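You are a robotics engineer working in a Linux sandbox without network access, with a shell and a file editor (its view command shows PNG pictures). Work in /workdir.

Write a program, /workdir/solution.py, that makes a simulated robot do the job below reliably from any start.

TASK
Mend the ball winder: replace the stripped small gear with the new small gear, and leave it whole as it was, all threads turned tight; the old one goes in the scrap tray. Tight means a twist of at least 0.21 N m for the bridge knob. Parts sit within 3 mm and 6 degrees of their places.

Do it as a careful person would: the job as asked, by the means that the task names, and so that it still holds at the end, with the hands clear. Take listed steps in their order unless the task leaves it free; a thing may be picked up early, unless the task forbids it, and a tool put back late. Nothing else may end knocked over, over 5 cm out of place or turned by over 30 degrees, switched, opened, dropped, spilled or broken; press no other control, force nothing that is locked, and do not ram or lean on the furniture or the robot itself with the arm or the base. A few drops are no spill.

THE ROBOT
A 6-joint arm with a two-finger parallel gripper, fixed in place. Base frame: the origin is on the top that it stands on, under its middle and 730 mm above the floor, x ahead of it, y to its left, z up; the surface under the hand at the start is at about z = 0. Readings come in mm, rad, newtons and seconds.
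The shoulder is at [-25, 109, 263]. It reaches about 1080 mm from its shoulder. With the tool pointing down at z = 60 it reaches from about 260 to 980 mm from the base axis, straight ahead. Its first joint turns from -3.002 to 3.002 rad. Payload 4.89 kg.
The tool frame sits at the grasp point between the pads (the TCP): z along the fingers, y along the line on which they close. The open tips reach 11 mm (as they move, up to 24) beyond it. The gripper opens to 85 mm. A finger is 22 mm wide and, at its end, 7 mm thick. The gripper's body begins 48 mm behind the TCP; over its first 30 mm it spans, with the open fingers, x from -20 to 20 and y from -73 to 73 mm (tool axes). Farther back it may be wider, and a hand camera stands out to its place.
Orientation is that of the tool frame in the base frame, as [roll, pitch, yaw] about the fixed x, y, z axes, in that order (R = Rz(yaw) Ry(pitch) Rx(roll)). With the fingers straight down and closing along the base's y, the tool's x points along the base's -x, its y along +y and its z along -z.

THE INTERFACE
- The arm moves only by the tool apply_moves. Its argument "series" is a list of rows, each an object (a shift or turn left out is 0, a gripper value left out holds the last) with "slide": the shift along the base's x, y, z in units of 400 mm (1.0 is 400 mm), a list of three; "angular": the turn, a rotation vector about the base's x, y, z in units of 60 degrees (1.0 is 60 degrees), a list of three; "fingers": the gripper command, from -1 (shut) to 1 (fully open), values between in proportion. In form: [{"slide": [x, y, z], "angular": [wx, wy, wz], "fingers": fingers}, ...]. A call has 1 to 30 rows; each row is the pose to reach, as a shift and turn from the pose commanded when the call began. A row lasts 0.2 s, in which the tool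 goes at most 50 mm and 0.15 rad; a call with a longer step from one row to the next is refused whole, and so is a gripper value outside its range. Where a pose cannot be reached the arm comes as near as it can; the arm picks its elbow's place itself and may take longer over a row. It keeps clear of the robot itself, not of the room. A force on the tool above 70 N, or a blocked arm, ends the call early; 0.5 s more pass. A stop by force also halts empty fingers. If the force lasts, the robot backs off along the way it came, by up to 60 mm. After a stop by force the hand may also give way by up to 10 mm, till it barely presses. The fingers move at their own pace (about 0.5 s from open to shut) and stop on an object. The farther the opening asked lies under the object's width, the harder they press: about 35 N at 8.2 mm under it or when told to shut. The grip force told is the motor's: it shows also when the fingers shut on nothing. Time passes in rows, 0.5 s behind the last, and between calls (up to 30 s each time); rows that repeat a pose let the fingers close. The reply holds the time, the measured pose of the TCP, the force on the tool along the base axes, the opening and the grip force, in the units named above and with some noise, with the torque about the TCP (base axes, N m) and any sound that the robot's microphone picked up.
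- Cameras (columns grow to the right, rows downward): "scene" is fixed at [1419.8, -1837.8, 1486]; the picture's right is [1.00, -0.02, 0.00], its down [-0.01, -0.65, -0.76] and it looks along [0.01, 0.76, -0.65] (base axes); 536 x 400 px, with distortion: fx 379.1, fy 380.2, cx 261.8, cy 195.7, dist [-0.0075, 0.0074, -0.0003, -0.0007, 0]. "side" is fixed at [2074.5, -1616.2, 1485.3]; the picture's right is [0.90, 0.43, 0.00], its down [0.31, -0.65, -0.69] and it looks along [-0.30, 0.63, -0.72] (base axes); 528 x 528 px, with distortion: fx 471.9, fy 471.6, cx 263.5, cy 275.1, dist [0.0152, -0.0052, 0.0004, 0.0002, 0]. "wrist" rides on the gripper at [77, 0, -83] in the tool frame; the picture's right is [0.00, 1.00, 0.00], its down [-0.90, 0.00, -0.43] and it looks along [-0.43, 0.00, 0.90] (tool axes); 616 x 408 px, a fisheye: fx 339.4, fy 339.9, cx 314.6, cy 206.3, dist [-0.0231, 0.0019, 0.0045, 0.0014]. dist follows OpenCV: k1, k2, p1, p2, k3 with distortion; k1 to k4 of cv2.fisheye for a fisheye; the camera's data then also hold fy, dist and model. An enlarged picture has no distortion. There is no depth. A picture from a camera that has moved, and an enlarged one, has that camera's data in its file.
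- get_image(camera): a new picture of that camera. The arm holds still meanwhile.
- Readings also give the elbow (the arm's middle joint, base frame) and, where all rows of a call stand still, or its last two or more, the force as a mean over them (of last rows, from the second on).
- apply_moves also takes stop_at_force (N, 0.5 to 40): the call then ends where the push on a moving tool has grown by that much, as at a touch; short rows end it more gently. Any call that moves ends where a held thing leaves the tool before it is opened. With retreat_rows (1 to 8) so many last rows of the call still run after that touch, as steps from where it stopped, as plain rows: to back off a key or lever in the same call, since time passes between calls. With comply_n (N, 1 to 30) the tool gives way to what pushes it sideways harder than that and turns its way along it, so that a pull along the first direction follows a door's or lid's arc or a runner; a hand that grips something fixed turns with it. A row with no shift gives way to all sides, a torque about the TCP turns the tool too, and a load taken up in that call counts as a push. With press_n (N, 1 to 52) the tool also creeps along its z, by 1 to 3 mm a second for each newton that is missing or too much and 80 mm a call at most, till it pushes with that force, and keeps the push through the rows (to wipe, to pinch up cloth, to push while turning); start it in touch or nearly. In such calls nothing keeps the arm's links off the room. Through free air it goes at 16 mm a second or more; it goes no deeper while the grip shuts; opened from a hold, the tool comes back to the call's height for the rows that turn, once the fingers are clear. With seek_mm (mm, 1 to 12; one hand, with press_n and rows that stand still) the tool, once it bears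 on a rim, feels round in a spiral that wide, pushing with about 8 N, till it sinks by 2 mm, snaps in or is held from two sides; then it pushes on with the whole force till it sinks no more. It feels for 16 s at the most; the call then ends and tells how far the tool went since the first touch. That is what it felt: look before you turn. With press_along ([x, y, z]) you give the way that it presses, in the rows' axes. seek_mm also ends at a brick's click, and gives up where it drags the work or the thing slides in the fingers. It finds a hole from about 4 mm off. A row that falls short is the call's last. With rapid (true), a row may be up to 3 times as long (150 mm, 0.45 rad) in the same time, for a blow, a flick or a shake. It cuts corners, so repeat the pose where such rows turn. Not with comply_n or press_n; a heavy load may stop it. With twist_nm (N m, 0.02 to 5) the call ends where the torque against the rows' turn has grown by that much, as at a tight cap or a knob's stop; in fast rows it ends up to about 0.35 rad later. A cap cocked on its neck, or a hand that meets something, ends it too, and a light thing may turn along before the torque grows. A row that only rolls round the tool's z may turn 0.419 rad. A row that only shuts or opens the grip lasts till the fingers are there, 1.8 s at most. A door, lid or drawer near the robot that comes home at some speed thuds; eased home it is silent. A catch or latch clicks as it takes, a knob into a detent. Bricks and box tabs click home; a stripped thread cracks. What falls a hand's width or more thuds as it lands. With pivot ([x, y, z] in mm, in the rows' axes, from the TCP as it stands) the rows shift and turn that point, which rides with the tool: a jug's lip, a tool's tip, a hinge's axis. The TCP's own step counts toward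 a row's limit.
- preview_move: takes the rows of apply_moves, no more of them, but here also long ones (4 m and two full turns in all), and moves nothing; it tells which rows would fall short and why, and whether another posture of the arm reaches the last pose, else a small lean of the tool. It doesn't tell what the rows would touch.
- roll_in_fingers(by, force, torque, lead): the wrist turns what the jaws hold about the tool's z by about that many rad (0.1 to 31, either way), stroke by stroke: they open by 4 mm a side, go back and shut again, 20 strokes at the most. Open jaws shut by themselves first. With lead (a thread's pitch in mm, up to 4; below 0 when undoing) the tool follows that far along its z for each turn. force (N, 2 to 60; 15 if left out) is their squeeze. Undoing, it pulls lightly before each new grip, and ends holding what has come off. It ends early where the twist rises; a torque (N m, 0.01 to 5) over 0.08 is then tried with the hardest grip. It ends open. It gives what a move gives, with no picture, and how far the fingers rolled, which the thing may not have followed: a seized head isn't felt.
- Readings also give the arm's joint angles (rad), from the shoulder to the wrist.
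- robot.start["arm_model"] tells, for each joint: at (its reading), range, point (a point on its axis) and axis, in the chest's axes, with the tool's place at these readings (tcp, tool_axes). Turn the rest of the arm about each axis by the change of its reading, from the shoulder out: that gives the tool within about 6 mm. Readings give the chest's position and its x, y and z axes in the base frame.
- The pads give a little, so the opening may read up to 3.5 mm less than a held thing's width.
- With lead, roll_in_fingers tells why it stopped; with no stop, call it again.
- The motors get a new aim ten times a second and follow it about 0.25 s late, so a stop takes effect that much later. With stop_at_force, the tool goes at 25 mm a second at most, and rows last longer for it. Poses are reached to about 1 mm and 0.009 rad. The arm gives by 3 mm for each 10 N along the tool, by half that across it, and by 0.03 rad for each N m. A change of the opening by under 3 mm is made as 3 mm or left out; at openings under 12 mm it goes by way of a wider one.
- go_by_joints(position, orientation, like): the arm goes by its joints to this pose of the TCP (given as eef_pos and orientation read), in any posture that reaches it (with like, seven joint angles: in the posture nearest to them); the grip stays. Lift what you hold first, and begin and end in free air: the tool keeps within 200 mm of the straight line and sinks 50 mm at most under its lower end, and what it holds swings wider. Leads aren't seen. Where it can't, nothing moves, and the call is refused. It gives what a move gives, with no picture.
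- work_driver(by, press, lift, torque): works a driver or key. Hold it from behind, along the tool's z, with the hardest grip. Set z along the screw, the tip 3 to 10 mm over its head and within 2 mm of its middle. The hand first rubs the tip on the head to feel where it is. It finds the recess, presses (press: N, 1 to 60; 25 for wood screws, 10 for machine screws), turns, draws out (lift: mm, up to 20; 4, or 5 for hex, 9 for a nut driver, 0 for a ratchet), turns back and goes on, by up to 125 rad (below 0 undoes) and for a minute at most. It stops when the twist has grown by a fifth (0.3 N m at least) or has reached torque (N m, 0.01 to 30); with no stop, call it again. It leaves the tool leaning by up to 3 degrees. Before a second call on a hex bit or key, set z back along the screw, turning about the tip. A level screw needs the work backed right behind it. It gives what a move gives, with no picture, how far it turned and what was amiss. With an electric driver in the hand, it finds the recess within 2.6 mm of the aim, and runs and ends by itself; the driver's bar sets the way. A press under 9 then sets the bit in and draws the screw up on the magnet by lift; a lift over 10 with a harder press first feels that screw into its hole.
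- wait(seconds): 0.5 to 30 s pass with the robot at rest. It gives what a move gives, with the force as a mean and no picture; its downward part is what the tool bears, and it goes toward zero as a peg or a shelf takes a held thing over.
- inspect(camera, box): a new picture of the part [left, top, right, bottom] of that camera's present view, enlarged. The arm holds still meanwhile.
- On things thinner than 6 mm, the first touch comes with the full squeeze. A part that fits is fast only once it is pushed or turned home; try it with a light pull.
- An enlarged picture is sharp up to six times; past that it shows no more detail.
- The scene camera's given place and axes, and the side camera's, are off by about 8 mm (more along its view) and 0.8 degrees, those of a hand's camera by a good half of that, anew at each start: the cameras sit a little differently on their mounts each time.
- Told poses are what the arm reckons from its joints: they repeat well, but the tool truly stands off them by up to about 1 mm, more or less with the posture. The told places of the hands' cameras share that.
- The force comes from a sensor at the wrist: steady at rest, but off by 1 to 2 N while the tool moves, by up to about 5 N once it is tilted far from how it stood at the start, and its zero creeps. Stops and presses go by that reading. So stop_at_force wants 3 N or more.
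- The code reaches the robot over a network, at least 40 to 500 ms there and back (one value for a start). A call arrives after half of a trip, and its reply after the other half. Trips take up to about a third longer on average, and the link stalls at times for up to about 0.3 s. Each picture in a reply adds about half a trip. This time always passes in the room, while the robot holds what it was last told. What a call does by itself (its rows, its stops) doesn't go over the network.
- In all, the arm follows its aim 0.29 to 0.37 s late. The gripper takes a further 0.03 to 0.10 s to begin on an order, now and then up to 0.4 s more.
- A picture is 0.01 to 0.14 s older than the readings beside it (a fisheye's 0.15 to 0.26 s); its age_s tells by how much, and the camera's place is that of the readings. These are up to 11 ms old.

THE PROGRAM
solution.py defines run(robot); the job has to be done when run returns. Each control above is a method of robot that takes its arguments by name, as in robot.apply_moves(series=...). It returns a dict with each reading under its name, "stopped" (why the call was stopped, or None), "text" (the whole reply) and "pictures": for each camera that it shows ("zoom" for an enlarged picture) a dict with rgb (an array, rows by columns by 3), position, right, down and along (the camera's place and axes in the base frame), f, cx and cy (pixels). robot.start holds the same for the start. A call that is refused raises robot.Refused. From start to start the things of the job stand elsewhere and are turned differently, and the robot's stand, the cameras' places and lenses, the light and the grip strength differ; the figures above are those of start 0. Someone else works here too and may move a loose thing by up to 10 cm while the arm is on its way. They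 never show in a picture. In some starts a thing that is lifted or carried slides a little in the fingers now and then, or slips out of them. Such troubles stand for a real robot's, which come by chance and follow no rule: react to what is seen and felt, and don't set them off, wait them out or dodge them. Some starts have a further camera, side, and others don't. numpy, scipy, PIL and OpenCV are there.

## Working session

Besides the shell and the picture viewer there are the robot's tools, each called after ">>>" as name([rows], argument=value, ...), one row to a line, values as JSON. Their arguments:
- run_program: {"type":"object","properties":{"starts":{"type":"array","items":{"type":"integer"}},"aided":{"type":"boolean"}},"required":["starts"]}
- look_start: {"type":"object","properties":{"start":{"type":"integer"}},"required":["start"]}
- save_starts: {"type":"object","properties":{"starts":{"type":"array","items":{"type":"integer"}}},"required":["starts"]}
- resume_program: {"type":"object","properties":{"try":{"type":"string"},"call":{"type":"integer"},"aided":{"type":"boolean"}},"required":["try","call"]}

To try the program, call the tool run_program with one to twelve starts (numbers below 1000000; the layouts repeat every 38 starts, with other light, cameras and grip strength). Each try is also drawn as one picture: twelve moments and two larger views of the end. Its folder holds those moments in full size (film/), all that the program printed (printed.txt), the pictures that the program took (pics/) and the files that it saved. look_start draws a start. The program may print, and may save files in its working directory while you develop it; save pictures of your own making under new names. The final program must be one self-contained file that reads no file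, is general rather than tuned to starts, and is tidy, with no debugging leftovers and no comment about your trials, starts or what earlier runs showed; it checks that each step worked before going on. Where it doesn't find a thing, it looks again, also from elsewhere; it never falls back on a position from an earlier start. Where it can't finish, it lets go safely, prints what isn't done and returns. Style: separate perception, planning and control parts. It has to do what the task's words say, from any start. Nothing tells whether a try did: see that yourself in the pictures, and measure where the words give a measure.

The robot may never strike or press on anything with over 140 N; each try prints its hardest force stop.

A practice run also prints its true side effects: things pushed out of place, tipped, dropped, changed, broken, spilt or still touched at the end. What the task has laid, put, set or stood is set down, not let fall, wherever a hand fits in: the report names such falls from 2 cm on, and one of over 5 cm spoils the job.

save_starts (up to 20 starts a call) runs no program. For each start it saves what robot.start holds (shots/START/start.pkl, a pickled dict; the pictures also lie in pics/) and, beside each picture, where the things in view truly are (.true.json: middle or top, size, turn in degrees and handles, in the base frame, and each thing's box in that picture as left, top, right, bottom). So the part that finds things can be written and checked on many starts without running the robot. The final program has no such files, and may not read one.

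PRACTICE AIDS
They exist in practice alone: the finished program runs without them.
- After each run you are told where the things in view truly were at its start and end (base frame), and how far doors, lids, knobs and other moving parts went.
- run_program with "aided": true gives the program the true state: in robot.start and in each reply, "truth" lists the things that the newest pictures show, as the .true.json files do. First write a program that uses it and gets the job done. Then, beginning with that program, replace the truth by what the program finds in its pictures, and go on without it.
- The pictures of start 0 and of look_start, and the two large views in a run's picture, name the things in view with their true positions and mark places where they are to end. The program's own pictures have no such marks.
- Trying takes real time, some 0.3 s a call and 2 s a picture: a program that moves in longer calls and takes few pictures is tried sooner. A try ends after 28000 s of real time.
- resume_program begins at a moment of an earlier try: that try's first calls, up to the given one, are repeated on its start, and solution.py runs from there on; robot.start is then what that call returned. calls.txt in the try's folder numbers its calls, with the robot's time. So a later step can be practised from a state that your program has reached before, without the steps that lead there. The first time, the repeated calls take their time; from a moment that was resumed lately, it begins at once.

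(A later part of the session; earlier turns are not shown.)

```bash
cd /workdir && cat src/e_planning.py src/f_control.py
```

```text
# ======================================================================================
# Planning
# ======================================================================================

STANDOFF = 60.0   # the hand comes to a grasp, and leaves it, along its fingers from this far
HEADROOM = 12.0   # kept under the hand and its load on the way


class Trouble(Exception):
    """A step did not go as planned."""


class Kinematics:
    """The arm's joints, to tell which poses it takes up with ease."""

    MOST_BACKWARD = -0.19   # rad; the upper arm is kept from leaning into the room behind

    def __init__(self, start):
        model, chest = start["arm_model"], np.array(start["chest position"])
        real = np.any(model["axis"], axis=1)
        self.angles, self.limits, self.axes = (np.array(model[key])[real] for key in ("at", "range", "axis"))
        self.points = np.array(model["point"])[real] + chest
        self.tool = shift(*(chest + model["tcp"]))
        self.tool[:3, :3] = np.transpose(model["tool_axes"])

    def polar(self, pose):
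        """A tool pose as radius, bearing and height about the first joint, and azimuth, tilt and roll."""
        x, y = pose[:2, 3] - self.points[0, :2]
        turns = Rotation.from_matrix((pose @ DOWN)[:3, :3]).as_euler("ZYX")
        return np.r_[np.hypot(x, y), np.arctan2(y, x), pose[2, 3], turns]

    def cartesian(self, polar):
        radius, bearing, height, *turns = polar
        place = self.points[0, :2] + radius * np.array([np.cos(bearing), np.sin(bearing)])
        return shift(*place, height) @ twist(Rotation.from_euler("ZYX", turns).as_rotvec()) @ DOWN

    def forward(self, angles):
        """The tool's poses and Jacobians for many sets of joint angles."""
        frames, axes, points = np.tile(LEVEL, (len(angles), 1, 1)), [], []
        for axis, point, turned in zip(self.axes, self.points, (angles - self.angles).T):
            axes.append(frames[:, :3, :3] @ axis)
            points.append(frames[:, :3, :3] @ point + frames[:, :3, 3])
            joint = np.tile(LEVEL, (len(angles), 1, 1))
            joint[:, :3, :3] = Rotation.from_rotvec(turned[:, None] * axis).as_matrix()
            joint[:, :3, 3] = point - joint[:, :3, :3] @ point
            frames = frames @ joint
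        tools = frames @ self.tool
        columns = [np.c_[np.cross(axis, tools[:, :3, 3] - point), 300 * axis] for axis, point in zip(axes, points)]
        return tools, np.stack(columns, axis=2)

    def reaches(self, poses):
        """For each pose, whether it is within easy reach."""
        change = np.array([self.polar(pose) for pose in poses]) - self.polar(self.tool)
        angles, poses = np.tile(self.angles, (len(poses), 1)), np.array(poses)
        angles[:, 0] += change[:, 1]
        angles[:, 5] += change[:, 1] - change[:, 3]
        for _ in range(12):
            tools, jacobians = self.forward(angles)
            turns = Rotation.from_matrix(poses[:, :3, :3] @ tools[:, :3, :3].transpose(0, 2, 1)).as_rotvec()
            errors = np.c_[poses[:, :3, 3] - tools[:, :3, 3], 300 * turns]
            steps = (np.linalg.pinv(jacobians) @ errors[..., None])[..., 0]
            angles += steps / np.maximum(np.abs(steps).max(axis=1, keepdims=True) / 0.4, 1)
        within = (angles > self.limits[:, 0] + 0.05) & (angles < self.limits[:, 1] - 0.05)
        supple = (angles[:, 2] > 0.35) & (np.sin(angles[:, 4]) > 0.25)
        return (np.abs(errors).max(axis=1) < 1) & within.all(axis=1) & supple & (angles[:, 1] > self.MOST_BACKWARD)


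def intrusion(relief, pose, points):
    """How deep some points reach into a relief; below 0 if they stay clear."""
    placed = apply(pose, points)
    return (under(relief, placed) - placed[:, 2]).max()


def taut(heights):
    """The lowest line without dips that stays above the heights."""
    stations = np.arange(len(heights))
    corners = np.vstack([np.c_[stations, heights], [(0, -1), (stations[-1], -1)]])
    top = sorted(index for index in ConvexHull(corners).vertices if index < len(heights))
    return np.interp(stations, top, heights[top])


def standoff(tool):
    return tool @ shift(z=-STANDOFF)


class Planner:
    def __init__(self, start, scene):
        self.scene = scene
        self.arm = Kinematics(start)
        picture = start["pictures"]["wrist"]
        self.lens = inverse(tool_pose(start)) @ camera_pose(picture)

    def route(self, start, goal, load):
        """A low arc from above the start to above the goal, on which the load's points stay clear."""
        count = int(max(distance(start, goal) / 8, angle(start, goal) / 2)) + 2
        relief = self.scene.relief(HEADROOM)
        for bulge in (0, 60, 120):
            polars = np.linspace(self.arm.polar(start), self.arm.polar(goal), count)
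            polars[:, 0] += bulge * np.sin(np.linspace(0, np.pi, count))
            poses = [self.arm.cartesian(polar) for polar in polars]
            lifts = taut(np.array([max(intrusion(relief, pose, load) + HEADROOM, 0) for pose in poses]))
            path = [raised(pose, lift) for pose, lift in zip(poses, lifts)]
            easy = self.arm.reaches(path)
            if easy[easy.argmax():].all():
                return path
        raise Trouble("the arm finds no way there")

    def viewpoint(self, target, span, azimuths=(0, -40, 40), tilts=(25, 10, 45)):
        """A tool pose from which a point shows above the fingers; None if none is within reach."""
        ahead = heading(self.scene.poses[WINDER]) + FRONT if WINDER in self.scene.poses else 0.0
        seen_at = apply(self.lens @ turn("x", 12), (0, 0, span))
        poses = [shift(*target) @ facing(ahead + azimuth, tilt) @ shift(*-seen_at)
                 for azimuth in azimuths for tilt in tilts]
        return next(compress(poses, self.arm.reaches(poses)), None)

    def lookouts(self):
        """Poses from which to search for the winder."""
        return [self.viewpoint(apply(turn("z", bearing), (560, 0, 0)), 510) for bearing in (50, 25, 0, 65)]

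    def overviews(self):
        """Poses from which the mat is seen, to the left and right of the winder and in front of it."""
        places = ((-170, -45), (250, -45), (45, -120), (-330, -45), (400, -45), (45, 60))
        return [self.viewpoint(apply(self.scene.poses[WINDER], (x, y, 0)), 400) for x, y in places]

    def sides(self):
        """Poses from which the winder is seen from several sides."""
        middle = apply(self.scene.poses[WINDER], (45, 0, 30))
        return [self.viewpoint(middle, 330, *turns) for turns in
                (((70, 50), (0, 15)), ((-70, -50), (0, 15)), ((0,), (0, 10)), ((0,), (55, 45)))]

    def can_work(self, part, tool, relief):
        """Whether the open hand has room at a pose, and the arm reaches it and the space over it."""
        fingers = hand(part.opening).skin
        return (max(intrusion(relief, pose, fingers) for pose in (tool, standoff(tool))) < 1
                and self.arm.reaches([tool, standoff(tool), raised(tool, 100)]).all())

    def turns(self, part):
        """The turns about its axis that leave a part as it is, the smallest first."""
        step = part.period or 15
        return [turn("z", step * count) for count in sorted(range(-int(179 / step), int(180 / step) + 1), key=abs)]

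    def grasp(self, part):
        """The tool's pose, in the part's frame, at which to take it."""
        if self.scene.height_on_post(part) is not None:
            return part.grasp
        grasps = [spin @ part.grasp for spin in self.turns(part)]
        for margin in (8, 2):
            relief = self.scene.relief(margin, without=[part])
            for grasp in grasps:
                if self.can_work(part, self.scene.poses[part] @ grasp, relief):
                    return grasp
        raise Trouble("the hand has no room to take it")

    def place_in_tray(self, part, held):
        tray = self.scene.poses[TRAY]
        floor = shift(*origin(tray) + TRAY_FLOOR * UP) @ turn("z", heading(self.scene.poses[WINDER]))
        relief = self.scene.relief(8, without=[TRAY])
        for spin in self.turns(part):
            if self.can_work(part, floor @ spin @ inverse(held), relief):
                return floor @ spin
        raise Trouble("the hand cannot get to the scrap tray")

    def lanes(self):
        """The poses at which the hand will work beside the winder, with its openings there."""
        poses = [(self.scene.home(NEW_GEAR) @ NEW_GEAR.grasp, PLATTER.opening)]
        if NEW_GEAR in self.scene.poses and not self.scene.is_home(NEW_GEAR):
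            poses.append((self.scene.poses[NEW_GEAR] @ self.grasp(NEW_GEAR), NEW_GEAR.opening))
            poses.append((self.place_in_tray(OLD_GEAR, inverse(OLD_GEAR.grasp)) @ OLD_GEAR.grasp, OLD_GEAR.opening))
        return poses

    def parking(self, part, held):
        """Where to set a part down, leaving room for the bulkier parts that are still to come off."""
        lanes, booked = self.lanes(), []
        later = COVERING[COVERING.index(part) + 1:] if part in COVERING else ()
        for other in (BRIDGE, PLATTER):
            if other in later and self.scene.is_home(other):
                booked.append((other.shape, self.free_spot(other, inverse(other.grasp), booked, lanes)))
                lanes.append((booked[-1][1] @ other.grasp, other.opening))
        return self.free_spot(part, held, booked, lanes)

    def free_spot(self, part, held, booked, lanes):
        """The free place on the mat nearest to a part's home; things there must stay under the lanes."""
        home = self.scene.home(part)
        ceiling = np.full(GRID.shape[:2], np.inf, np.float32)
        pieces = [apply(tool, piece.points) for tool, opening in lanes for piece in hand(opening).pieces]
        for points in sorted(pieces, key=lambda points: -points[:, 2].min()):
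            paint(ceiling, cells(points), points[:, 2].min(), 20)
        inland = cv2.distanceTransform(self.scene.mat, cv2.DIST_L2, 5) * CELL
        places = GRID[::6, ::6][self.scene.mat[::6, ::6] > 0]
        places = np.c_[places, np.full(len(places), MAT_TOP)]
        for spacing in (40, 28, 18, 10):
            relief, spots = self.scene.relief(spacing, extra=booked), []
            for yaw in (0, 15, -15, 30, 45, 60, 90) if part is BRIDGE else (0, -40, 40, 90):
                spin = turn("z", heading(home) + yaw) @ shift(*-part.shape.middle * [1, 1, 0])
                points = places[:, None] + apply(spin, part.shape.skin[::3])
                fits = ((under(relief, points) <= MAT_TOP) & (under(inland, points) > 0.8 * spacing)
                        & (under(ceiling, points) > points[..., 2] + 10)).all(axis=1)
                spots += [(np.linalg.norm(place - apply(home, part.shape.middle)) + 3 * abs(yaw), shift(*place) @ spin)
                          for place in places[fits]]
            spots = [spot for _, spot in sorted(spots, key=lambda entry: entry[0])[:500]]
            if spots:
                easy = self.arm.reaches([raised(spot, 170) @ inverse(held) for spot in spots])
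                relief = self.scene.relief(spacing / 2, extra=booked)
                for spot in compress(spots, easy):
                    if self.can_work(part, spot @ inverse(held), relief):
                        return spot
        raise Trouble(f"there is no free place for the {part.name}")


# ======================================================================================
# Control
# ======================================================================================

FULL_OPENING = 85.0
MOST_ROWS = 30
BRISK, CAREFUL, GUARDED, FEELING = 45.0, 30.0, 5.0, 1.5   # mm a row


def spaced(path, step, swing=0.14):
    """Poses along a path, after its first, that lie at most `step` mm and `swing` rad apart."""
    legs = [max(distance(*leg) / step, np.radians(angle(*leg)) / swing) + 1e-9 for leg in zip(path, path[1:])]
    ends = np.r_[0, np.cumsum(legs)]
    stations = np.interp(np.linspace(0, ends[-1], int(np.ceil(ends[-1])) + 1)[1:], ends, np.arange(len(path)))
    indices = np.minimum(stations.astype(int), len(legs) - 1)
    return [blend(path[index], path[index + 1], station - index) for index, station in zip(indices, stations)]


class Arm:
    """The robot's controls in terms of poses. `aim` is the pose last commanded."""

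    def __init__(self, robot):
        self.robot = robot
        self.reading = robot.start
        self.aim = self.pose
        self.sounds = ""

    @property
    def pose(self):
        return tool_pose(self.reading)

    @property
    def force(self):
        return np.array(self.reading.get("mean force") or self.reading["ft_force"])

    @property
    def opening(self):
        return self.reading["width"]

    def holds(self, part):
        return self.reading["gripper_force"] > 10 and abs(self.opening - part.width) < 4.5

    def call(self, control, **arguments):
        """Work a control; gives the reason why it stopped early, if it did."""
        self.reading = getattr(self.robot, control)(**arguments)
        self.aim = self.pose
        self.sounds += str(self.reading.get("heard") or "")
        stopped = self.reading["stopped"] or ""
        if "left the tool" in stopped:
            raise Trouble("it slipped from the fingers")
        return stopped

    def run(self, start, poses, opening=None, **limits):
        """Run from `start` through the poses, a row each. Tells whether one of the limits stopped the arm."""
        for first in range(0, len(poses), MOST_ROWS):
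            batch = poses[first:first + MOST_ROWS]
            rows = [{"slide": (slide / 400).tolist(), "angular": (rotvec / np.radians(60)).tolist()}
                    for slide, rotvec in (between(start, pose) for pose in batch)]
            if opening is not None:
                rows[0]["fingers"] = 2 * opening / FULL_OPENING - 1
            stopped = self.call("apply_moves", series=rows, **limits)
            if stopped and not (limits and "asked" in stopped):
                raise Trouble(stopped)
            if stopped:
                return True
            if "out of reach" in self.reading["text"]:
                raise Trouble("the arm fell short")
            start = self.aim = batch[-1]
        return False

    def follow(self, path, step, opening=None):
        """Go through free air: straight to the path's beginning, and on along it."""
        lead = spaced([self.pose, path[0]], step)
        rest = spaced(path, step) if len(path) > 1 else []
        self.run(self.pose, lead + lead[-1:] * (len(lead) > 1) + rest + path[-1:] * 2, opening)

    def creep(self, goal, force=6.0, step=GUARDED):
        """Go straight to a pose until something is touched; tells whether something was."""
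        return self.run(self.pose, spaced([self.pose, goal], step, 0.05) + [goal] * 2, stop_at_force=force)

    def push(self, slide, step=FEELING, **limits):
        """Shift the aim, so that the arm's give loads whatever the tool is in touch with."""
        goal = moved(self.aim, slide)
        return self.run(self.aim, spaced([self.aim, goal], step) + [goal] * 2, **limits)

    def grip(self, opening):
        self.run(self.aim, [self.aim] * 3, opening)

    def seek(self):
        self.call("apply_moves", series=[{}] * 3, press_n=8, press_along=[0, 0, -1], seek_mm=5)


class Eyes:
    """The wrist camera."""

    def __init__(self, arm):
        self.arm = arm
        self.mount = LEVEL

    def look(self):
        picture = self.arm.robot.get_image(camera="wrist")["pictures"]["wrist"]
        return View(picture, self.arm.pose, self.arm.opening, self.mount)

    def zoom(self, view, shape, pose):
        """An enlarged picture of a shape, from where the view was taken."""
        size = np.array(view.rgb.shape[1::-1])
        pixels = np.clip(view.project(apply(pose, shape.skin)), 0, size)
        half = np.clip(0.6 * np.ptp(pixels, axis=0).max(), 55, 150)
        middle = np.clip((pixels.min(axis=0) + pixels.max(axis=0)) / 2, half, size - half)
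        box = np.r_[middle - half, middle + half].astype(int).tolist()
        picture = self.arm.robot.inspect(camera="wrist", box=box)["pictures"]["zoom"]
        return View(picture, self.arm.pose, self.arm.opening, self.mount)
```

```bash
cd /workdir && cat src/g_job.py src/z_debug.py dev/build.sh
```

```text
class Mender:
    """The job, step by step. A step that fails raises Trouble."""

    ATTEMPTS = 6
    TIGHT = 0.38   # N m

    def __init__(self, robot):
        self.arm = Arm(robot)
        self.eyes = Eyes(self.arm)
        self.scene = Scene()
        self.planner = Planner(robot.start, self.scene)
        self.part, self.held = None, None   # what is between the fingers, and its pose in the tool frame

    # ---- Getting about and looking ----

    def travel(self, goal, opening=None):
        load = hand(round(max(self.arm.opening, opening or 0))).skin
        if self.part:
            load = np.vstack([load, apply(self.held, self.part.shape.skin)])
        self.arm.follow(self.planner.route(self.arm.pose, goal, load), CAREFUL if self.part else BRISK, opening)
        if distance(self.arm.pose, goal) > 3 and self.arm.creep(goal):
            raise Trouble("the hand met something on its way")

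    def tour(self, poses):
        """Pictures from each of the poses that there is."""
        for pose in poses:
            if pose is not None:
                self.travel(pose, None if self.part else FULL_OPENING)
                yield self.eyes.look()

    def survey(self):
        """Find the winder, calibrate the camera on it, and find the mat, the new gear and the tray."""
        for view in self.tour(self.planner.lookouts()):
            fits = [calibrate([view], guess, LEVEL) for guess in candidates(Plan(view), self.scene, WINDER)]
            fit = max(fits, key=lambda fit: fit.support, default=None)
            if fit and fit.support > SURE:
                break
        else:
            raise Trouble("the winder was not found")
        self.scene.put(WINDER, fit.pose)
        self.scene.fixtures = [(BACKDROP, fit.pose)]
        for part in (*COVERING, OLD_GEAR):
            self.scene.put(part, self.scene.home(part))
        overviews = list(self.tour(self.planner.overviews()[:2]))
        views = overviews + list(self.tour(self.planner.sides()))
        fit = calibrate(views, fit.pose, LEVEL)
        if fit.support < SURE:
            raise Trouble("the pictures of the winder do not agree")
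        self.eyes.mount = fit.mount
        self.scene.put(WINDER, fit.pose)
        self.scene.map_mat(overviews)
        for thing in (NEW_GEAR, TRAY):
            if not any(self.spot(view, thing) for view in overviews):
                self.find(thing)

    def spot(self, view, thing):
        """Look for a thing in a picture: where it was, on its post, and all over. Tells whether it is there."""
        guess = self.scene.poses.get(thing)
        looks = [lambda: search(view, self.scene, thing)]
        if isinstance(thing, Part):
            looks.insert(0, lambda: sight_on_post([view], self.scene, thing, self.scene.height_on_post(thing) or 0))
        if guess is not None and self.scene.height_on_post(thing) is None:
            looks.insert(0, lambda: sight([view], self.scene, thing, guess))
        for look in looks:
            fit = look()
            if fit.support > SURE:
                self.scene.put(thing, fit.pose)
                return True
        return False

    def find(self, thing, near=None):
        """Look for a thing from several places, first above the point where it is thought to be."""
        above = [] if near is None else [self.planner.viewpoint(near, 300)]
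        if not any(self.spot(view, thing) for view in self.tour(above + self.planner.overviews())):
            raise Trouble(f"the {thing.name} was not found")

    def locate(self, thing):
        """Bring a thing's pose up to date from where the hand is. Tells whether it is still where it was."""
        before, view = self.scene.poses[thing], self.eyes.look()
        if self.scene.height_on_post(thing) is not None and not self.spot(view, WINDER):
            self.find(WINDER, origin(self.scene.poses[WINDER]))
            return False
        if not self.spot(view, thing):
            self.find(thing, origin(before))
            return False
        return distance(before, self.scene.poses[thing]) < 5

    def check_hold(self, view):
        """Bring the pose of the part between the fingers up to date."""
        zoom = self.eyes.zoom(view, self.part.shape, self.arm.pose @ self.held)
        fit = sight_in_hand([zoom, view], self.scene, self.part, self.held)
        if not self.arm.holds(self.part) or fit.support < SURE:
            raise Trouble("it does not sit in the fingers as it should")
        self.held = fit.pose

    # ---- Taking and letting go ----

    def reach_for(self, part):
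        """Bring the open fingers round a part, following it if it is moved meanwhile."""
        for _ in range(self.ATTEMPTS):
            if part not in self.scene.poses:
                self.find(part)
            grasp = self.planner.grasp(part)
            self.travel(standoff(self.scene.poses[part] @ grasp), part.opening)
            if not self.locate(part):
                continue
            tool = self.scene.poses[part] @ grasp
            self.arm.follow([standoff(tool)], CAREFUL)
            self.arm.creep(tool)
            if distance(self.arm.pose, tool) < 2.5:
                view = self.eyes.look()
                fit = sight([self.eyes.zoom(view, part.shape, self.scene.poses[part]), view], self.scene, part,
                            self.scene.poses[part])
                if fit.support > SURE and distance(fit.pose @ grasp, tool) < 3:
                    self.scene.put(part, fit.pose)
                    self.arm.creep(fit.pose @ grasp, step=FEELING)
                    return
            self.arm.follow([standoff(tool)], CAREFUL)
        raise Trouble("the hand does not get round it")

    def take(self, part):
        """Grip a part and lift it clear of its post or of the ground."""
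        self.reach_for(part)
        height = self.scene.height_on_post(part)
        self.held = inverse(self.arm.pose) @ self.scene.poses[part]
        if part.joint == "screws" and height is not None:
            height += self.unscrew(part)
        else:
            self.arm.grip(0)
        if not self.arm.holds(part):
            raise Trouble("the fingers missed it")
        self.part, self.held[1, 3] = part, 0.0
        del self.scene.poses[part]
        if height is None:
            self.arm.follow([raised(self.arm.pose, HEADROOM + 3)], GUARDED)
            return
        clear = raised(self.arm.pose, part.tips[0] - part.home[2, 3] - height + HEADROOM)
        if self.arm.push(6 * UP, stop_at_force=16) or self.arm.creep(clear, 12):
            raise Trouble("it does not come off")

    def release(self):
        """Open the fingers and draw them back."""
        part, self.part = self.part, None
        self.scene.put(part, self.arm.pose @ self.held)
        self.arm.grip(part.opening)
        self.arm.follow([standoff(self.arm.pose)], CAREFUL / 2)

    def set_down(self, place):
        """Lower the held part, which hangs over the place, until it stands; then let go."""
        part, tool = self.part, place @ inverse(self.held)
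        if self.arm.creep(raised(tool, 5)) or not self.arm.creep(raised(tool, -14), 4, FEELING):
            raise Trouble("it did not come to stand where expected")
        self.release()
        self.scene.put(part, shift(*origin(place)) @ turn("z", heading(self.scene.poses[part])))
        self.locate(part)

    def park(self):
        place = self.planner.parking(self.part, self.held)
        self.travel(raised(place, HEADROOM + 3) @ inverse(self.held))
        self.check_hold(self.eyes.look())
        self.arm.follow([raised(place, HEADROOM + 3) @ inverse(self.held)], GUARDED)
        self.set_down(place)

    def scrap(self):
        part = self.part
        for _ in range(self.ATTEMPTS):
            place = self.planner.place_in_tray(part, self.held)
            self.travel(standoff(raised(place, 40) @ inverse(self.held)))
            if self.locate(TRAY):
                break
        else:
            raise Trouble("the scrap tray does not stay put")
        self.check_hold(self.eyes.look())
        place = self.planner.place_in_tray(part, self.held)
        self.travel(raised(place, 40) @ inverse(self.held))
        self.set_down(place)
        if not self.in_tray(part):
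            raise Trouble("it is not in the scrap tray")

    def in_tray(self, part):
        middle = apply(inverse(self.scene.poses[TRAY]) @ self.scene.poses[part], part.shape.middle)
        return np.abs(middle[:2]).max() < 35 and middle[2] < 35

    # ---- Putting parts on ----

    def line_up(self, tip, spin):
        """Hold the part right over its post, a little above the tip."""
        def aim():
            gap = tip + HEADROOM - self.part.home[2, 3]
            return raised(self.scene.home(self.part), gap) @ spin @ inverse(self.held)

        if tip == self.part.tips[0]:
            self.travel(aim())
        for _ in range(self.ATTEMPTS):
            if distance(self.arm.pose, aim()) > 3 and self.arm.creep(aim()):
                raise Trouble("it met something over its post")
            view = self.eyes.look()
            self.check_hold(view)
            self.scene.put(self.part, self.arm.pose @ self.held)
            seen = sight([view], self.scene, WINDER, self.scene.poses[WINDER])
            del self.scene.poses[self.part]
            if seen.support < SURE:
                raise Trouble("the winder is not where it was")
            self.scene.put(WINDER, seen.pose)
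            small = distance(self.arm.pose, aim()) < 2 and angle(self.arm.pose, aim()) < 1.5
            self.arm.creep(aim(), step=FEELING)
            if small:
                return
        raise Trouble("it does not line up with its post")

    def above_home(self):
        return origin(inverse(self.scene.home(self.part)) @ self.arm.pose @ self.held)[2]

    def slide_on(self, rest):
        """Lower the held part on its post, giving way to the side, till it bears at most `rest` above its home."""
        unloaded, sought = self.arm.force, 0
        for _ in range(25):
            height = self.above_home()
            near = min(abs(height + self.part.home[2, 3] - tip) for tip in self.part.tips) < HEADROOM + 2
            slow = near or height < rest + 14
            depth = 18 if slow else min(height - rest - 10, 45)
            aside = (self.arm.force - unloaded) * [1, 1, 0]
            if np.linalg.norm(aside) > 2:
                self.arm.push(0.12 * aside)
            if not self.arm.push(-depth * UP, FEELING if slow else GUARDED, stop_at_force=7):
                continue
            if self.above_home() < rest:
                return
            if height - self.above_home() < 1.5:
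                sought += 1
                if sought > 2:
                    break
                self.arm.seek()
        raise Trouble("it does not go down on its post")

    def snap_on(self):
        for depth in (7, 2, 2):
            self.arm.push(-depth * UP, 1.0)
            if "snap" in self.arm.sounds:
                break
        self.arm.push(origin(self.arm.pose) - origin(self.arm.aim))
        if "snap" not in self.arm.sounds:
            raise Trouble("it does not snap home")

    def put_on(self):
        part = self.part
        spin = turn("z", np.ptp(SWEEP)) if part.joint == "screws" else LEVEL
        if part.period < 360:
            off = heading(part.grasp @ self.held)
            self.held = self.held @ turn("z", -part.period * round(off / part.period) if part.period else -off)
        for tip in part.tips:
            self.line_up(tip, spin)
        self.arm.sounds = ""
        self.slide_on({"slides": 2.0, "snaps": 3.5, "screws": 10.0}[part.joint])
        if part.joint == "snaps":
            self.snap_on()
        if part.joint == "screws":
            self.screw_on(part)
        self.release()
        self.scene.put(part, self.scene.home(part))
        if not self.locate(part) or not self.scene.is_home(part):
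            raise Trouble("it does not sit in its place")

    # ---- The knobs ----

    def knob_hand(self, centre, azimuth):
        return shift(*centre) @ facing(heading(self.scene.poses[WINDER]) + FRONT + azimuth)

    def regrip(self, knob, centre, azimuth):
        """Open the fingers, swing them round the knob to an azimuth, and shut them."""
        here, there = moved(self.arm.aim, centre - origin(self.arm.aim)), self.knob_hand(centre, azimuth)
        self.arm.run(self.arm.aim, [here] * 2 + spaced([here, there], BRISK, 0.4) + [there], knob.opening - 2)
        self.arm.grip(0)
        if not self.arm.holds(knob):
            raise Trouble("the fingers missed it")

    def stroke(self, centre, azimuth, load=0.0, **limits):
        """Turn the gripped knob to an azimuth, then pull it by `load` mm of the arm's give."""
        goal = self.knob_hand(centre, azimuth)
        rows = spaced([self.arm.aim, goal], BRISK, 0.4) + [raised(goal, load)] * 3
        return self.arm.run(self.arm.aim, rows, **limits)

    def unscrew(self, knob):
        """Turn a knob off its stud; gives the height that it has gained."""
        self.arm.aim = self.arm.pose
        centre, unloaded, start = origin(self.arm.pose), self.arm.force, self.arm.pose
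        lead = THREAD_PITCH * np.ptp(SWEEP) / 360
        for _ in range(30):
            self.regrip(knob, centre, SWEEP[0])
            centre = centre + lead * UP
            self.stroke(centre + 0.5 * UP, SWEEP[1], load=3.0)
            if self.arm.pose[2, 3] > centre[2] + 2.2 and self.arm.force[2] > unloaded[2] - 2.5:
                return self.arm.pose[2, 3] - start[2, 3]
        raise Trouble("it does not come off its stud")

    def screw_on(self, knob):
        """Turn the held knob, which rests on its stud, down to the bridge and tight."""
        lead = THREAD_PITCH * np.ptp(SWEEP) / 360
        centre, unloaded = origin(self.arm.pose), self.arm.force
        self.arm.push(-UP)
        self.stroke(centre - (lead + 1) * UP, SWEEP[0], load=4.0)
        if self.arm.force[2] > unloaded[2] - 3:
            raise Trouble("its thread does not take")
        centre = centre - lead * UP
        for _ in range(25):
            self.regrip(knob, centre, SWEEP[1])
            centre = centre - lead * UP
            if self.stroke(centre - 0.5 * UP, SWEEP[0], twist_nm=0.15):
                break
        if abs(self.above_home()) > 2.5:
            raise Trouble("it did not come down to the bridge")
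        centre, tight = origin(self.arm.pose), 0
        for _ in range(5):
            there = self.knob_hand(centre, 125)
            self.arm.grip(knob.opening - 2)
            self.arm.run(self.arm.pose, spaced([self.arm.pose, there], BRISK, 0.4) + [there])
            stopped = self.arm.call("roll_in_fingers", by=1.2, force=60, torque=self.TIGHT, lead=THREAD_PITCH)
            tight = tight + 1 if "torque asked" in stopped else 0
            if tight == 2:
                return
        raise Trouble("it does not get tight")

    # ---- The whole job ----

    def recover(self, part):
        """After a trouble: set down what is still held, get the hand clear, and see where the part is."""
        if self.part and self.arm.holds(part):
            self.arm.creep(raised(self.arm.pose, max(part.tips[0] + HEADROOM - part.home[2, 3] - self.above_home(), 0)), 12)
            self.park()
            return
        near = origin(self.scene.poses[part] if part in self.scene.poses else self.arm.pose @ self.held)
        self.part = None
        self.arm.grip(part.opening)
        self.arm.follow([standoff(self.arm.pose)], CAREFUL / 2)
        self.find(part, near * [1, 1, 0])

    def move(self, part, deliver):
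        """Take a part and deliver it, trying anew after each trouble."""
        for attempt in range(self.ATTEMPTS):
            try:
                if attempt:
                    self.recover(part)
                self.take(part)
                deliver()
                return
            except Trouble as trouble:
                print(f"{part.name}: {trouble}")
        raise Trouble(f"the {part.name} could not be moved")

    def mend(self):
        self.survey()
        for part in COVERING:
            self.move(part, self.park)
        self.move(OLD_GEAR, self.scrap)
        for part in (NEW_GEAR, *reversed(COVERING)):
            self.move(part, self.put_on)
        self.travel(self.planner.viewpoint(apply(self.scene.poses[WINDER], (45, 0, 30)), 400))


def run(robot):
    mender = Mender(robot)
    try:
        mender.mend()
        print("The winder is mended.")
    except Trouble as trouble:
        print(f"Not done: {trouble}.")


# ---------------- development only ----------------
import pickle, time, traceback
np.set_printoptions(precision=1, suppress=True, linewidth=220)
NAMES = {CAP: 'end cap', CONE: 'winding cone', PLATTER: 'platter', CRANK: 'winder crank', LEFT_KNOB: 'bridge knob', RIGHT_KNOB: 'bridge knob',
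         BRIDGE: 'gear bridge', OLD_GEAR: 'stripped small gear', NEW_GEAR: 'new small gear', TRAY: 'winder scrap', WINDER: 'ball winder base'}
CENTRES = {CAP: (0, 0, 8), CONE: (0, 0, 42), PLATTER: (0, 0, 5), CRANK: (0, -22.5, 24.5), LEFT_KNOB: (0, 0, 9), RIGHT_KNOB: (0, 0, 9), BRIDGE: (56, 0, 5),
           OLD_GEAR: (0, 0, 18), NEW_GEAR: (0, 0, 18), TRAY: (0, 0, 4), WINDER: (45, 0, 83.5)}
class D: truth = []; n = 0; calls = 0; m = None; log = None; last = ''; clock = 0
def log(*a):
    print(f'[{D.calls} {D.clock:.0f}s]', *a, file=D.log, flush=True)
def six(T): return np.r_[T[:3, 3], np.degrees(Rotation.from_matrix(T[:3, :3]).as_rotvec())]
def versus(thing, pose):
    c = apply(pose, CENTRES[thing])
    L = [t for t in D.truth if t['name'] in (NAMES[thing], thing.name)]
    if not L: return f'at {c} lean {lean(pose):.1f} (no truth)'
    t = min(L, key=lambda t: np.linalg.norm(c - (t.get('centre') or t['top'])))
    return f"at {c} err {c - (t.get('centre') or t['top'])} yaw {heading(pose):.1f}/{t['yaw']} lean {lean(pose):.1f}/{t.get('tilt')}"
class Spy:
    def __init__(s, r): s.r = r; s.start = r.start; s.Refused = r.Refused
    def __getattr__(s, name):
        def f(**k):
            o = getattr(s.r, name)(**k); D.calls += 1; D.clock = o.get('clock', D.clock)
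            if o.get('pictures'): D.truth = o.get('truth') or []
            if name in ('apply_moves', 'roll_in_fingers', 'wait'):
                opts = {a: b for a, b in k.items() if a != 'series'}
                log('    .', name[:5], len(k.get('series', ())), opts or '', 'p', np.array(o['eef_pos']), 'f', np.array(o.get('mean force') or o['ft_force']), 'tz', o['torque'][2], 'w', o['width'], o['gripper_force'], o.get('heard') or '', (o['stopped'] or '')[:90],
                    'REACH' if 'out of reach' in o['text'] else '')
            return o
        return f
def wrap(owner, name, after=None, before=None):
    old = getattr(owner, name) if not isinstance(owner, dict) else owner[name]
    def new(*a, **k):
        if before: before(*a, **k)
        r = old(*a, **k)
        if after: after(r, *a, **k)
        return r
    owner.__setitem__(name, new) if isinstance(owner, dict) else setattr(owner, name, new)
def state():
    m = D.m
    return dict(poses={t.name: p for t, p in m.scene.poses.items()}, part=m.part and m.part.name, held=m.held, mount=m.eyes.mount,
                fixtures=[p for _, p in m.scene.fixtures], mat=np.packbits(m.scene.mat))
def keep(v, *a):
    D.n += 1; D.last = f'v_{D.calls:04d}'
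    pic = dict(jpg=cv2.imencode('.jpg', v.rgb, [1, 97, cv2.IMWRITE_JPEG_SAMPLING_FACTOR, cv2.IMWRITE_JPEG_SAMPLING_FACTOR_444])[1], told=v.told, focal=v.focal, centre=v.centre, fisheye=v.fisheye, tool=v.tool, opening=v.opening, truth=D.truth, **state())
    pic['mat'] = None if D.n % 10 else pic['mat']
    pickle.dump(pic, open(D.last + '.pk', 'wb'))
wrap(Eyes, 'look', keep); wrap(Eyes, 'zoom', keep)
G = globals()
wrap(G, 'sight', lambda r, views, scene, thing, guess: log('  sight', D.last, thing.name, f'{r.support:.2f}', 'moved', origin(r.pose) - origin(guess), versus(thing, r.pose)))
wrap(G, 'sight_on_post', lambda r, views, scene, thing, h=0: log('  onpost', D.last, thing.name, f'{r.support:.2f}', six(inverse(scene.home(thing)) @ r.pose), versus(thing, r.pose)))
wrap(G, 'sight_in_hand', lambda r, views, scene, thing, held: log('  inhand', D.last, thing.name, f'{r.support:.2f}', 'slid', six(shift(z=-15) @ r.pose @ inverse(held) @ shift(z=15)), versus(thing, views[0].tool @ r.pose)))
wrap(G, 'search', lambda r, view, scene, thing: log('  SEARCH', D.last, thing.name, f'{r.support:.2f}', versus(thing, r.pose)))
wrap(G, 'calibrate', lambda r, views, *a: log('  calibrate', len(views), f'{r.support:.2f}', six(r.mount), versus(WINDER, r.pose)))
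for name in ('take', 'park', 'scrap', 'put_on', 'recover', 'find', 'unscrew', 'screw_on', 'slide_on'):
    wrap(Mender, name, before=lambda m, *a, name=name: log(name.upper(), *[getattr(x, 'name', x) for x in a], m.part.name if m.part else ''))
wrap(Planner, 'parking', lambda r, p, part, held: log('  spot', part.name, six(r)))
_init = Trouble.__init__
def _trouble(s, *a): _init(s, *a); log('TROUBLE', *a, '<-', '/'.join(f.name for f in traceback.extract_stack()[-7:-1] if f.name != 'new'))
Trouble.__init__ = _trouble
wrap(Mender, '__init__', lambda r, m, robot: setattr(D, 'm', m))
_run = run
def run(robot):
    D.log = open('log.txt', 'w'); t = time.process_time()
    _run(Spy(robot)); log('cpu', time.process_time() - t)
#!/bin/bash
cd /workdir
if [ "$1" = final ]; then cat src/[a-y]_*.py > solution.py; else cat src/[a-z]_*.py > solution.py; fi
python3 -m pyflakes solution.py 2>/dev/null; python3 -c "import runpy; runpy.run_path('solution.py')"; wc -l solution.py
```

```bash
cd /workdir && cat dev/lib.py dev/show.py dev/plantest.py; ls runs; ls runs/022_start0 | head -80
```

```text
import glob,pickle,sys,time
_src=''.join(open(f).read() for f in sorted(glob.glob('/workdir/src/[a-y]_*.py')))
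open('/tmp/_all.py','w').write(_src)
exec(compile(_src,'/tmp/_all.py','exec'))
np.set_printoptions(precision=2,suppress=True,linewidth=200)
THINGS={t.name:t for t in (WINDER,TRAY,*COVERING,OLD_GEAR,NEW_GEAR)}
def load(f,mount=None):
    d=pickle.load(open(f,'rb'))
    if f.endswith('.pkl'):
        T=shift(*d['eef']); T[:3,:3]=d['R']; v=View(d,T,d['width'],np.eye(4) if mount is None else mount)
    else:
        c=d['told']; P=dict(rgb=cv2.imdecode(d['jpg'],1),position=c[:3,3],right=c[:3,0],down=c[:3,1],along=c[:3,2],f=d['focal'][0],fy=d['focal'][1],cx=d['centre'][0],cy=d['centre'][1],dist=d['fisheye'],model='fisheye' if d['fisheye'] else None)
        v=View(P,d['tool'],d['opening'],d['mount'] if mount is None else mount)
        sc=v.scene=Scene(); sc.poses={THINGS[n]:p for n,p in d['poses'].items()}; sc.fixtures=[(BACKDROP,p) for p in d['fixtures']]
        v.part=THINGS.get(d['part']); v.held=d['held']
        if WINDER in sc.poses: paint(sc.mat,cells(apply(sc.fixtures[0][1] if sc.fixtures else sc.poses[WINDER],[(x,y,0) for x in (-390,490) for y in (-210,120)])),1)
    v.truth=d.get('truth'); v.name=f; v.extra=d; return v
def six(T): return np.r_[T[:3,3],np.degrees(Rotation.from_matrix(T[:3,:3]).as_rotvec())]
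def overlay(v,items,k=2,others=()):
    im=cv2.resize(v.rgb,None,fx=k,fy=k,interpolation=cv2.INTER_CUBIC)
    for i,(s,p) in enumerate(items):
        if all(pc.rough for pc in s.pieces) and not s.marks: continue
        pts,_=edge_points(v,s,p,[*items[:i],*items[i+1:],*others])
        for q in v.project(apply(p,pts)): cv2.circle(im,tuple(np.int32(((q+.5)*k-.5)*16)),12,(0,255,255),-1,cv2.LINE_AA,4)
    return im
def save(ims,cols=2,out='/tmp/m.png'):
    h=max(i.shape[0] for i in ims); w=max(i.shape[1] for i in ims); rows=(len(ims)+cols-1)//cols
    M=np.zeros((h*rows,w*cols,3),np.uint8)
    for n,i in enumerate(ims): M[n//cols*h:n//cols*h+i.shape[0],n%cols*w:n%cols*w+i.shape[1]]=i
    cv2.imwrite(out,M[:,:,::-1])
def true(v,name): return [t for t in v.truth or [] if t['name']==name]
def label(im,t):
    im=np.ascontiguousarray(im); cv2.putText(im,t,(3,14),0,.5,(255,255,0),1); return im
# usage: show.py rundir n1 n2 ... ; shows the saved views with the believed poses
exec(open('/workdir/dev/lib.py').read())
ims=[]
for a in sys.argv[1:]:
    if not a.isdigit(): run=glob.glob(f'/workdir/runs/{a}')[0]; continue
    v=load(f'{run}/v_{int(a):04d}.pk'); items=v.scene.solids()+([(v.part.shape,v.tool@v.held)] if v.part else [])
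    im=overlay(v,items,k=1) if v.fisheye else cv2.resize(overlay(v,items,k=1),(408,408),interpolation=cv2.INTER_AREA)
    ims.append(label(im,run.split('/')[-1]+' '+a))
save(ims,min(3,len(ims)))
exec(open('/workdir/dev/lib.py').read())
import json
ims=[]
for n in range(38):
    T={}
    for f in glob.glob(f'shots/{n}/pics/*.true.json'):
        d=json.load(open(f))
        for t in (d if isinstance(d,list) else d.get('things',d)): T.setdefault(t['name'],t)
    st=pickle.load(open(f'shots/{n}/start.pkl','rb')); sc=Scene(); pl=Planner(st,sc)
    lo=[p is not None for p in pl.lookouts()]
    c=T['winding cone']['centre']; W=shift(c[0],c[1],9)@turn('z',90); sc.put(WINDER,W); sc.fixtures=[(BACKDROP,W)]
    for p in (*COVERING,OLD_GEAR): sc.put(p,sc.home(p))
    paint(sc.mat,cells(apply(W,[(x,y,0) for x in (-388,488) for y in (-208,118)])),1)
    g=T['new small gear']['centre']; sc.put(NEW_GEAR,shift(g[0],g[1],9)@turn('z',90))
    t=T.get('scrap tray') or T.get('winder scrap') or dict(top=[c[0]+105,c[1]+340],yaw=90); q=t.get('centre') or t['top']; sc.put(TRAY,shift(q[0],q[1],9)@turn('z',t['yaw']))
    t0=time.time(); out=[]
    try:
        for p in COVERING:
            spot=pl.parking(p,inverse(p.grasp))
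            load_=np.vstack([hand(round(p.width)).skin,apply(inverse(p.grasp),p.shape.skin)])
            a=raised(sc.home(p),p.tips[0]+12-p.home[2,3])@p.grasp
            del sc.poses[p]
            path=pl.route(a,raised(spot,15)@p.grasp,load_)
            pass
            sc.put(p,spot)
        out.append(round(heading(pl.place_in_tray(OLD_GEAR,inverse(OLD_GEAR.grasp)))-90)); out.append(round(heading(pl.grasp(NEW_GEAR)@DOWN)+90))
    except Trouble as e: out.append(e)
    print(n,sum(lo),[p is not None for p in pl.overviews()+pl.sides()].count(False),'%.1fs'%(time.time()-t0),out)
    R=sc.relief()[530:1000,530:770].T; ims.append(label(cv2.applyColorMap(np.uint8(np.clip(np.sqrt(R)*22,0,255)),cv2.COLORMAP_VIRIDIS)[:,:,::-1],str(n)))
save(ims[20:36],4)
003_start0
004_start0
005_start0
006_start0
007_start0
008_start0
009_start0
010_start0
011_start8
012_start8
013_start8
014_start8
015_start8
016_start8
017_start8
018_start8
019_start8
020_start8
021_start1
021_start10
021_start11
021_start12
021_start13
021_start2
021_start3
021_start4
021_start5
021_start6
021_start7
021_start9
022_start0
022_start2
022_start21
calls.txt
film
film.png
log.txt
pics
printed.txt
solution.py
v_0002.pk
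v_0004.pk
v_0006.pk
v_0008.pk
v_0010.pk
v_0012.pk
v_0014.pk
v_0016.pk
v_0018.pk
v_0020.pk
v_0022.pk
v_0025.pk
v_0026.pk
v_0032.pk
v_0033.pk
v_0039.pk
v_0041.pk
v_0044.pk
v_0045.pk
v_0054.pk
v_0056.pk
v_0058.pk
v_0060.pk
v_0062.pk
v_0064.pk
v_0066.pk
v_0070.pk
v_0072.pk
v_0074.pk
v_0076.pk
v_0078.pk
v_0080.pk
v_0082.pk
v_0084.pk
v_0086.pk
v_0088.pk
v_0090.pk
v_0092.pk
v_0094.pk
v_0096.pk
v_0098.pk
v_0100.pk
v_0102.pk
v_0104.pk
v_0106.pk
v_0108.pk
v_0110.pk
v_0112.pk
v_0114.pk
v_0116.pk
v_0118.pk
v_0122.pk
v_0124.pk
v_0126.pk
v_0128.pk
v_0130.pk
v_0132.pk
v_0134.pk
v_0136.pk
v_0138.pk
v_0140.pk
v_0142.pk
v_0144.pk
v_0146.pk
v_0148.pk
v_0150.pk
v_0152.pk
v_0154.pk
v_0156.pk
v_0158.pk
v_0160.pk
v_0162.pk
v_0164.pk
```

```bash
cd /workdir && sed -n 1,200p runs/022_start0/log.txt | cut -c1-220 | grep -n -A32 "TAKE winding cone" | head -60; echo; cat runs/022_start0/printed.txt | tail -20
```

```text
52:[39 67s] TAKE winding cone 
53-[40 70s]     . apply 10  p [264.8 429.3 215. ] f [-0.2 -0.5  0.2] tz 0.0 w 48.8 0.1   
54-[41 70s]   sight v_0041 winder 0.83 moved [ 0.  -0.1  0.1] at [265.2 474.5  93.1] err [ 0.2 -0.5  0.1] yaw 89.9/90.0 lean 0.0/0
55-[41 70s]   onpost v_0041 winding cone 0.89 [ 0.1 -0.   0.2  0.   0.  -0. ] at [265.1 429.6 122.7] err [ 0.1 -0.4  0.7] yaw 89.9/90.0 lean 0.0/0
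56-[42 71s]     . apply 3  p [264.7 429.5 216. ] f [ 0.4  0.4 -0.2] tz -0.01 w 48.8 0.0   
57-[43 75s]     . apply 15 {'stop_at_force': 6.0} p [266.1 429.7 155.7] f [-0.2  0.7  0.1] tz 0.01 w 48.8 0.1   
58-[45 75s]   sight v_0045 winding cone 0.95 moved [0.3 0.4 0.1] at [265.4 429.9 122.8] err [ 0.4 -0.1  0.8] yaw 89.9/90.0 lean 0.0/0
59-[46 76s]     . apply 3 {'stop_at_force': 6.0} p [265.2 429.8 155.7] f [-0.2  0.8  0. ] tz 0.0 w 48.8 0.2   
60-[47 78s]     . apply 3  p [265.3 429.8 155.9] f [-0.1  0.5  0.1] tz 0.0 w 34.8 34.9   
61-[48 80s]     . apply 7 {'stop_at_force': 16} p [264.7 430.5 161.9] f [-0.4  0.4 -0.4] tz 0.0 w 34.8 34.4   
62-[49 85s]     . apply 23 {'stop_at_force': 12} p [266.2 429.8 263.8] f [-0.1  0.2 -0.8] tz 0.0 w 31.9 35.2   
63-[49 85s] PARK winding cone
64-[49 85s]   spot winding cone [260.  692.    9.    0.    0.   89.9]
65-[50 88s]     . apply 14  p [273.3 539.6 226.1] f [-0.1  0.5  0.6] tz 0.01 w 0.0 28.4 thud stopped in row 6: the held thing left the tool; the commanded pose is now the measured one 
66-[50 88s] TROUBLE it slipped from the fingers <- park/travel/follow/run/call
67-[50 88s] RECOVER winding cone winding cone
68-[51 90s]     . apply 3  p [273.2 539.6 226. ] f [0.2 0.5 0.1] tz 0.0 w 48.8 0.0   
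69-[52 92s]     . apply 8  p [273.1 539.4 285.6] f [-0.   0.2 -0.6] tz -0.03 w 48.8 0.0   
70-[52 92s] FIND winding cone [273.7 539.1   0. ] 
71-[53 94s]     . apply 7  p [369.5 539.6 186. ] f [0.6 0.4 0.6] tz -0.01 w 85.1 0.0   
72-[54 94s]   onpost v_0054 winding cone 0.16 [ 0.3  0.4 -0.1  0.   0.  -0. ] at [264.7 429.7 122.5] err [ -1.3 -52.3  23.5] yaw 89.9/-172.0 lean 0.0/93
73-[54 94s]   sight v_0054 winding cone 0.20 moved [-0.2  0.1 -0. ] at [317.  489.2  88.6] err [ 51.    7.2 -10.4] yaw 89.9/-172.0 lean 0.0/93
74-[54 94s]   SEARCH v_0054 winding cone 0.20 at [317.  489.2  88.6] err [ 51.    7.2 -10.4] yaw 89.9/-172.0 lean 0.0/93
75-[55 97s]     . apply 10  p [425.2 260.6 293.7] f [ 0.  -0.6  0.7] tz -0.04 w 85.1 0.0   
76-[56 97s]   onpost v_0056 winding cone 0.19 [ 0.  -0.1 -0.1  0.   0.  -0. ] at [265.2 429.5 122.5] err [ -0.8 -52.5  23.5] yaw 89.9/-172.0 lean 0.0/93
77-[56 97s]   sight v_0056 winding cone 0.30 moved [ 0.8 -3.7 -0. ] at [319.2 503.5  88.6] err [ 53.2  21.5 -10.4] yaw 89.9/-172.0 lean 0.0/93
78-[56 97s]   sight v_0056 winding cone 0.22 moved [-4.7  1.   0. ] at [317.3 330.9  76.6] err [  51.3 -151.1  -22.4] yaw 89.9/-172.0 lean 0.0/93
79-[56 97s]   SEARCH v_0056 winding cone 0.30 at [319.2 503.5  88.6] err [ 53.2  21.5 -10.4] yaw 89.9/-172.0 lean 0.0/93
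80-[57 101s]     . apply 13  p [426.1 679.4 293. ] f [0.1 0.8 0.9] tz 0.0 w 85.1 0.1   
81-[58 101s]   onpost v_0058 winding cone 0.15 [-0.  -0.   0.1  0.   0.  -0. ] at [265.1 429.4 122.6] err [ -0.9 -52.6  23.6] yaw 89.9/-172.0 lean 0.0/93
82-[58 101s]   sight v_0058 winding cone 0.33 moved [-1.1 -0.8  0. ] at [322.  570.1  88.6] err [ 56.   88.1 -10.4] yaw 89.9/-172.0 lean 0.0/93
83-[58 101s]   sight v_0058 winding cone 0.05 moved [-0.1 -0.  -0. ] at [540.6 277.6  42. ] err [ 274.6 -204.4  -57. ] yaw 89.9/-172.0 lean 0.0/93
84-[58 101s]   SEARCH v_0058 winding cone 0.33 at [322.  570.1  88.6] err [ 56.   88.1 -10.4] yaw 89.9/-172.0 lean 0.0/93
--
139:[78 135s] TAKE winding cone 
140-[79 139s]     . apply 13  p [307.4 483.  181.1] f [-0.1  0.7 -0.4] tz 0.0 w 49.2 0.1   
141-[80 139s]   sight v_0080 winding cone 0.15 moved [-0.2 -0.2 -0. ] at [306.9 482.1  88.6] err [ 40.9   0.1 -10.4] yaw 89.9/-172.0 lean 0.0/93
142-[80 139s]   onpost v_0080 winding cone 0.39 [ -0.5   1.  -12.9   0.    0.   -0. ] at [264.1 428.9 109.7] err [ -1.9 -53.1  10.7] yaw 89.9/-172.0 lean 0.0/93
143-[80 139s]   sight v_0080 winding cone 0.11 moved [0.2 0.1 0. ] at [268.1 462.4  76.6] err [  2.1 -19.6 -22.4] yaw 89.9/-172.0 lean 0.0/93
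144-[80 139s]   sight v_0080 winding cone 0.26 moved [-1.2 -0.6 -0. ] at [230.3 496.8  88.6] err [-35.7  14.8 -10.4] yaw 89.9/-172.0 lean 0.0/93
145-[80 139s]   SEARCH v_0080 winding cone 0.26 at [230.3 496.8  88.6] err [-35.7  14.8 -10.4] yaw 89.9/-172.0 lean 0.0/93
146-[80 139s] FIND winding cone [307.1 482.3  46.6] 
147-[81 143s]     . apply 10  p [403.  482.1 232.8] f [0.4 0.6 0.7] tz 0.01 w 85.1 0.1   
148-[82 143s]   sight v_0082 winding cone 0.30 moved [-3.4  1.2  0. ] at [303.7 483.5  88.6] err [ 37.7   1.5 -10.4] yaw 89.9/-172.0 lean 0.0/93
149-[82 143s]   onpost v_0082 winding cone 0.18 [-0.1 -0.   0.   0.   0.  -0. ] at [265.2 429.4 122.6] err [ -0.8 -52.6  23.6] yaw 89.9/-172.0 lean 0.0/93
150-[82 143s]   sight v_0082 winding cone 0.28 moved [-0.5  0.   0. ] at [319.7 469.1  76.6] err [ 53.7 -12.9 -22.4] yaw 89.9/-172.0 lean 0.0/93
151-[82 143s]   sight v_0082 winding cone 0.11 moved [5.4 1.2 0. ] at [539.7 113.2  42. ] err [ 273.7 -368.8  -57. ] yaw 89.9/-172.0 lean 0.0/93
152-[82 143s]   sight v_0082 winding cone 0.11 moved [ 1.9 -0.6  0. ] at [535.4 461.1  42. ] err [269.4 -20.9 -57. ] yaw 89.9/-172.0 lean 0.0/93
153-[82 143s]   SEARCH v_0082 winding cone 0.28 at [319.7 469.1  76.6] err [ 53.7 -12.9 -22.4] yaw 89.9/-172.0 lean 0.0/93
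154-[83 146s]     . apply 9  p [425.5 259.7 293.2] f [ 0.1 -0.1  0.7] tz 0.02 w 85.1 0.1   
155-[84 146s]   sight v_0084 winding cone 0.30 moved [-0.  -0.1 -0. ] at [307.1 482.2  88.6] err [ 41.1   0.2 -10.4] yaw 89.9/-172.0 lean 0.0/93
156-[84 146s]   onpost v_0084 winding cone 0.23 [-0.   0.  -1.3  0.   0.  -0. ] at [265.1 429.4 121.2] err [ -0.9 -52.6  22.2] yaw 89.9/-172.0 lean 0.0/93
157-[84 146s]   sight v_0084 winding cone 0.28 moved [-1.4 -3.2 -0. ] at [318.9 503.3  88.6] err [ 52.9  21.3 -10.4] yaw 89.9/-172.0 lean 0.0/93
158-[84 146s]   sight v_0084 winding cone 0.19 moved [-3.5  5.3  0. ] at [320.7 337.4  76.6] err [  54.7 -144.6  -22.4] yaw 89.9/-172.0 lean 0.0/93
159-[84 146s]   SEARCH v_0084 winding cone 0.28 at [318.9 503.3  88.6] err [ 52.9  21.3 -10.4] yaw 89.9/-172.0 lean 0.0/93
160-[85 150s]     . apply 13  p [425.6 679.9 292.9] f [-0.2  0.8  0.8] tz -0.02 w 85.1 0.0   
161-[86 150s]   sight v_0086 winding cone 0.21 moved [-1.7 -2.   0. ] at [305.5 480.4  88.6] err [ 39.5  -1.6 -10.4] yaw 89.9/-172.0 lean 0.0/93
162-[86 150s]   onpost v_0086 winding cone 0.17 [-0.   0.1  2.2  0.   0.  -0. ] at [265.  429.4 124.7] err [ -1.  -52.6  25.7] yaw 89.9/-172.0 lean 0.0/93
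163-[86 150s]   sight v_0086 winding cone 0.31 moved [ 0.1 -1.4  0. ] at [321.3 570.6  88.6] err [ 55.3  88.6 -10.4] yaw 89.9/-172.0 lean 0.0/93
164-[86 150s]   SEARCH v_0086 winding cone 0.31 at [321.3 570.6  88.6] err [ 55.3  88.6 -10.4] yaw 89.9/-172.0 lean 0.0/93

winding cone: it slipped from the fingers
winding cone: the winding cone was not found
winding cone: the winding cone was not found
winding cone: the winding cone was not found
winding cone: the winding cone was not found
winding cone: the winding cone was not found
Not done: the winding cone could not be moved.
```

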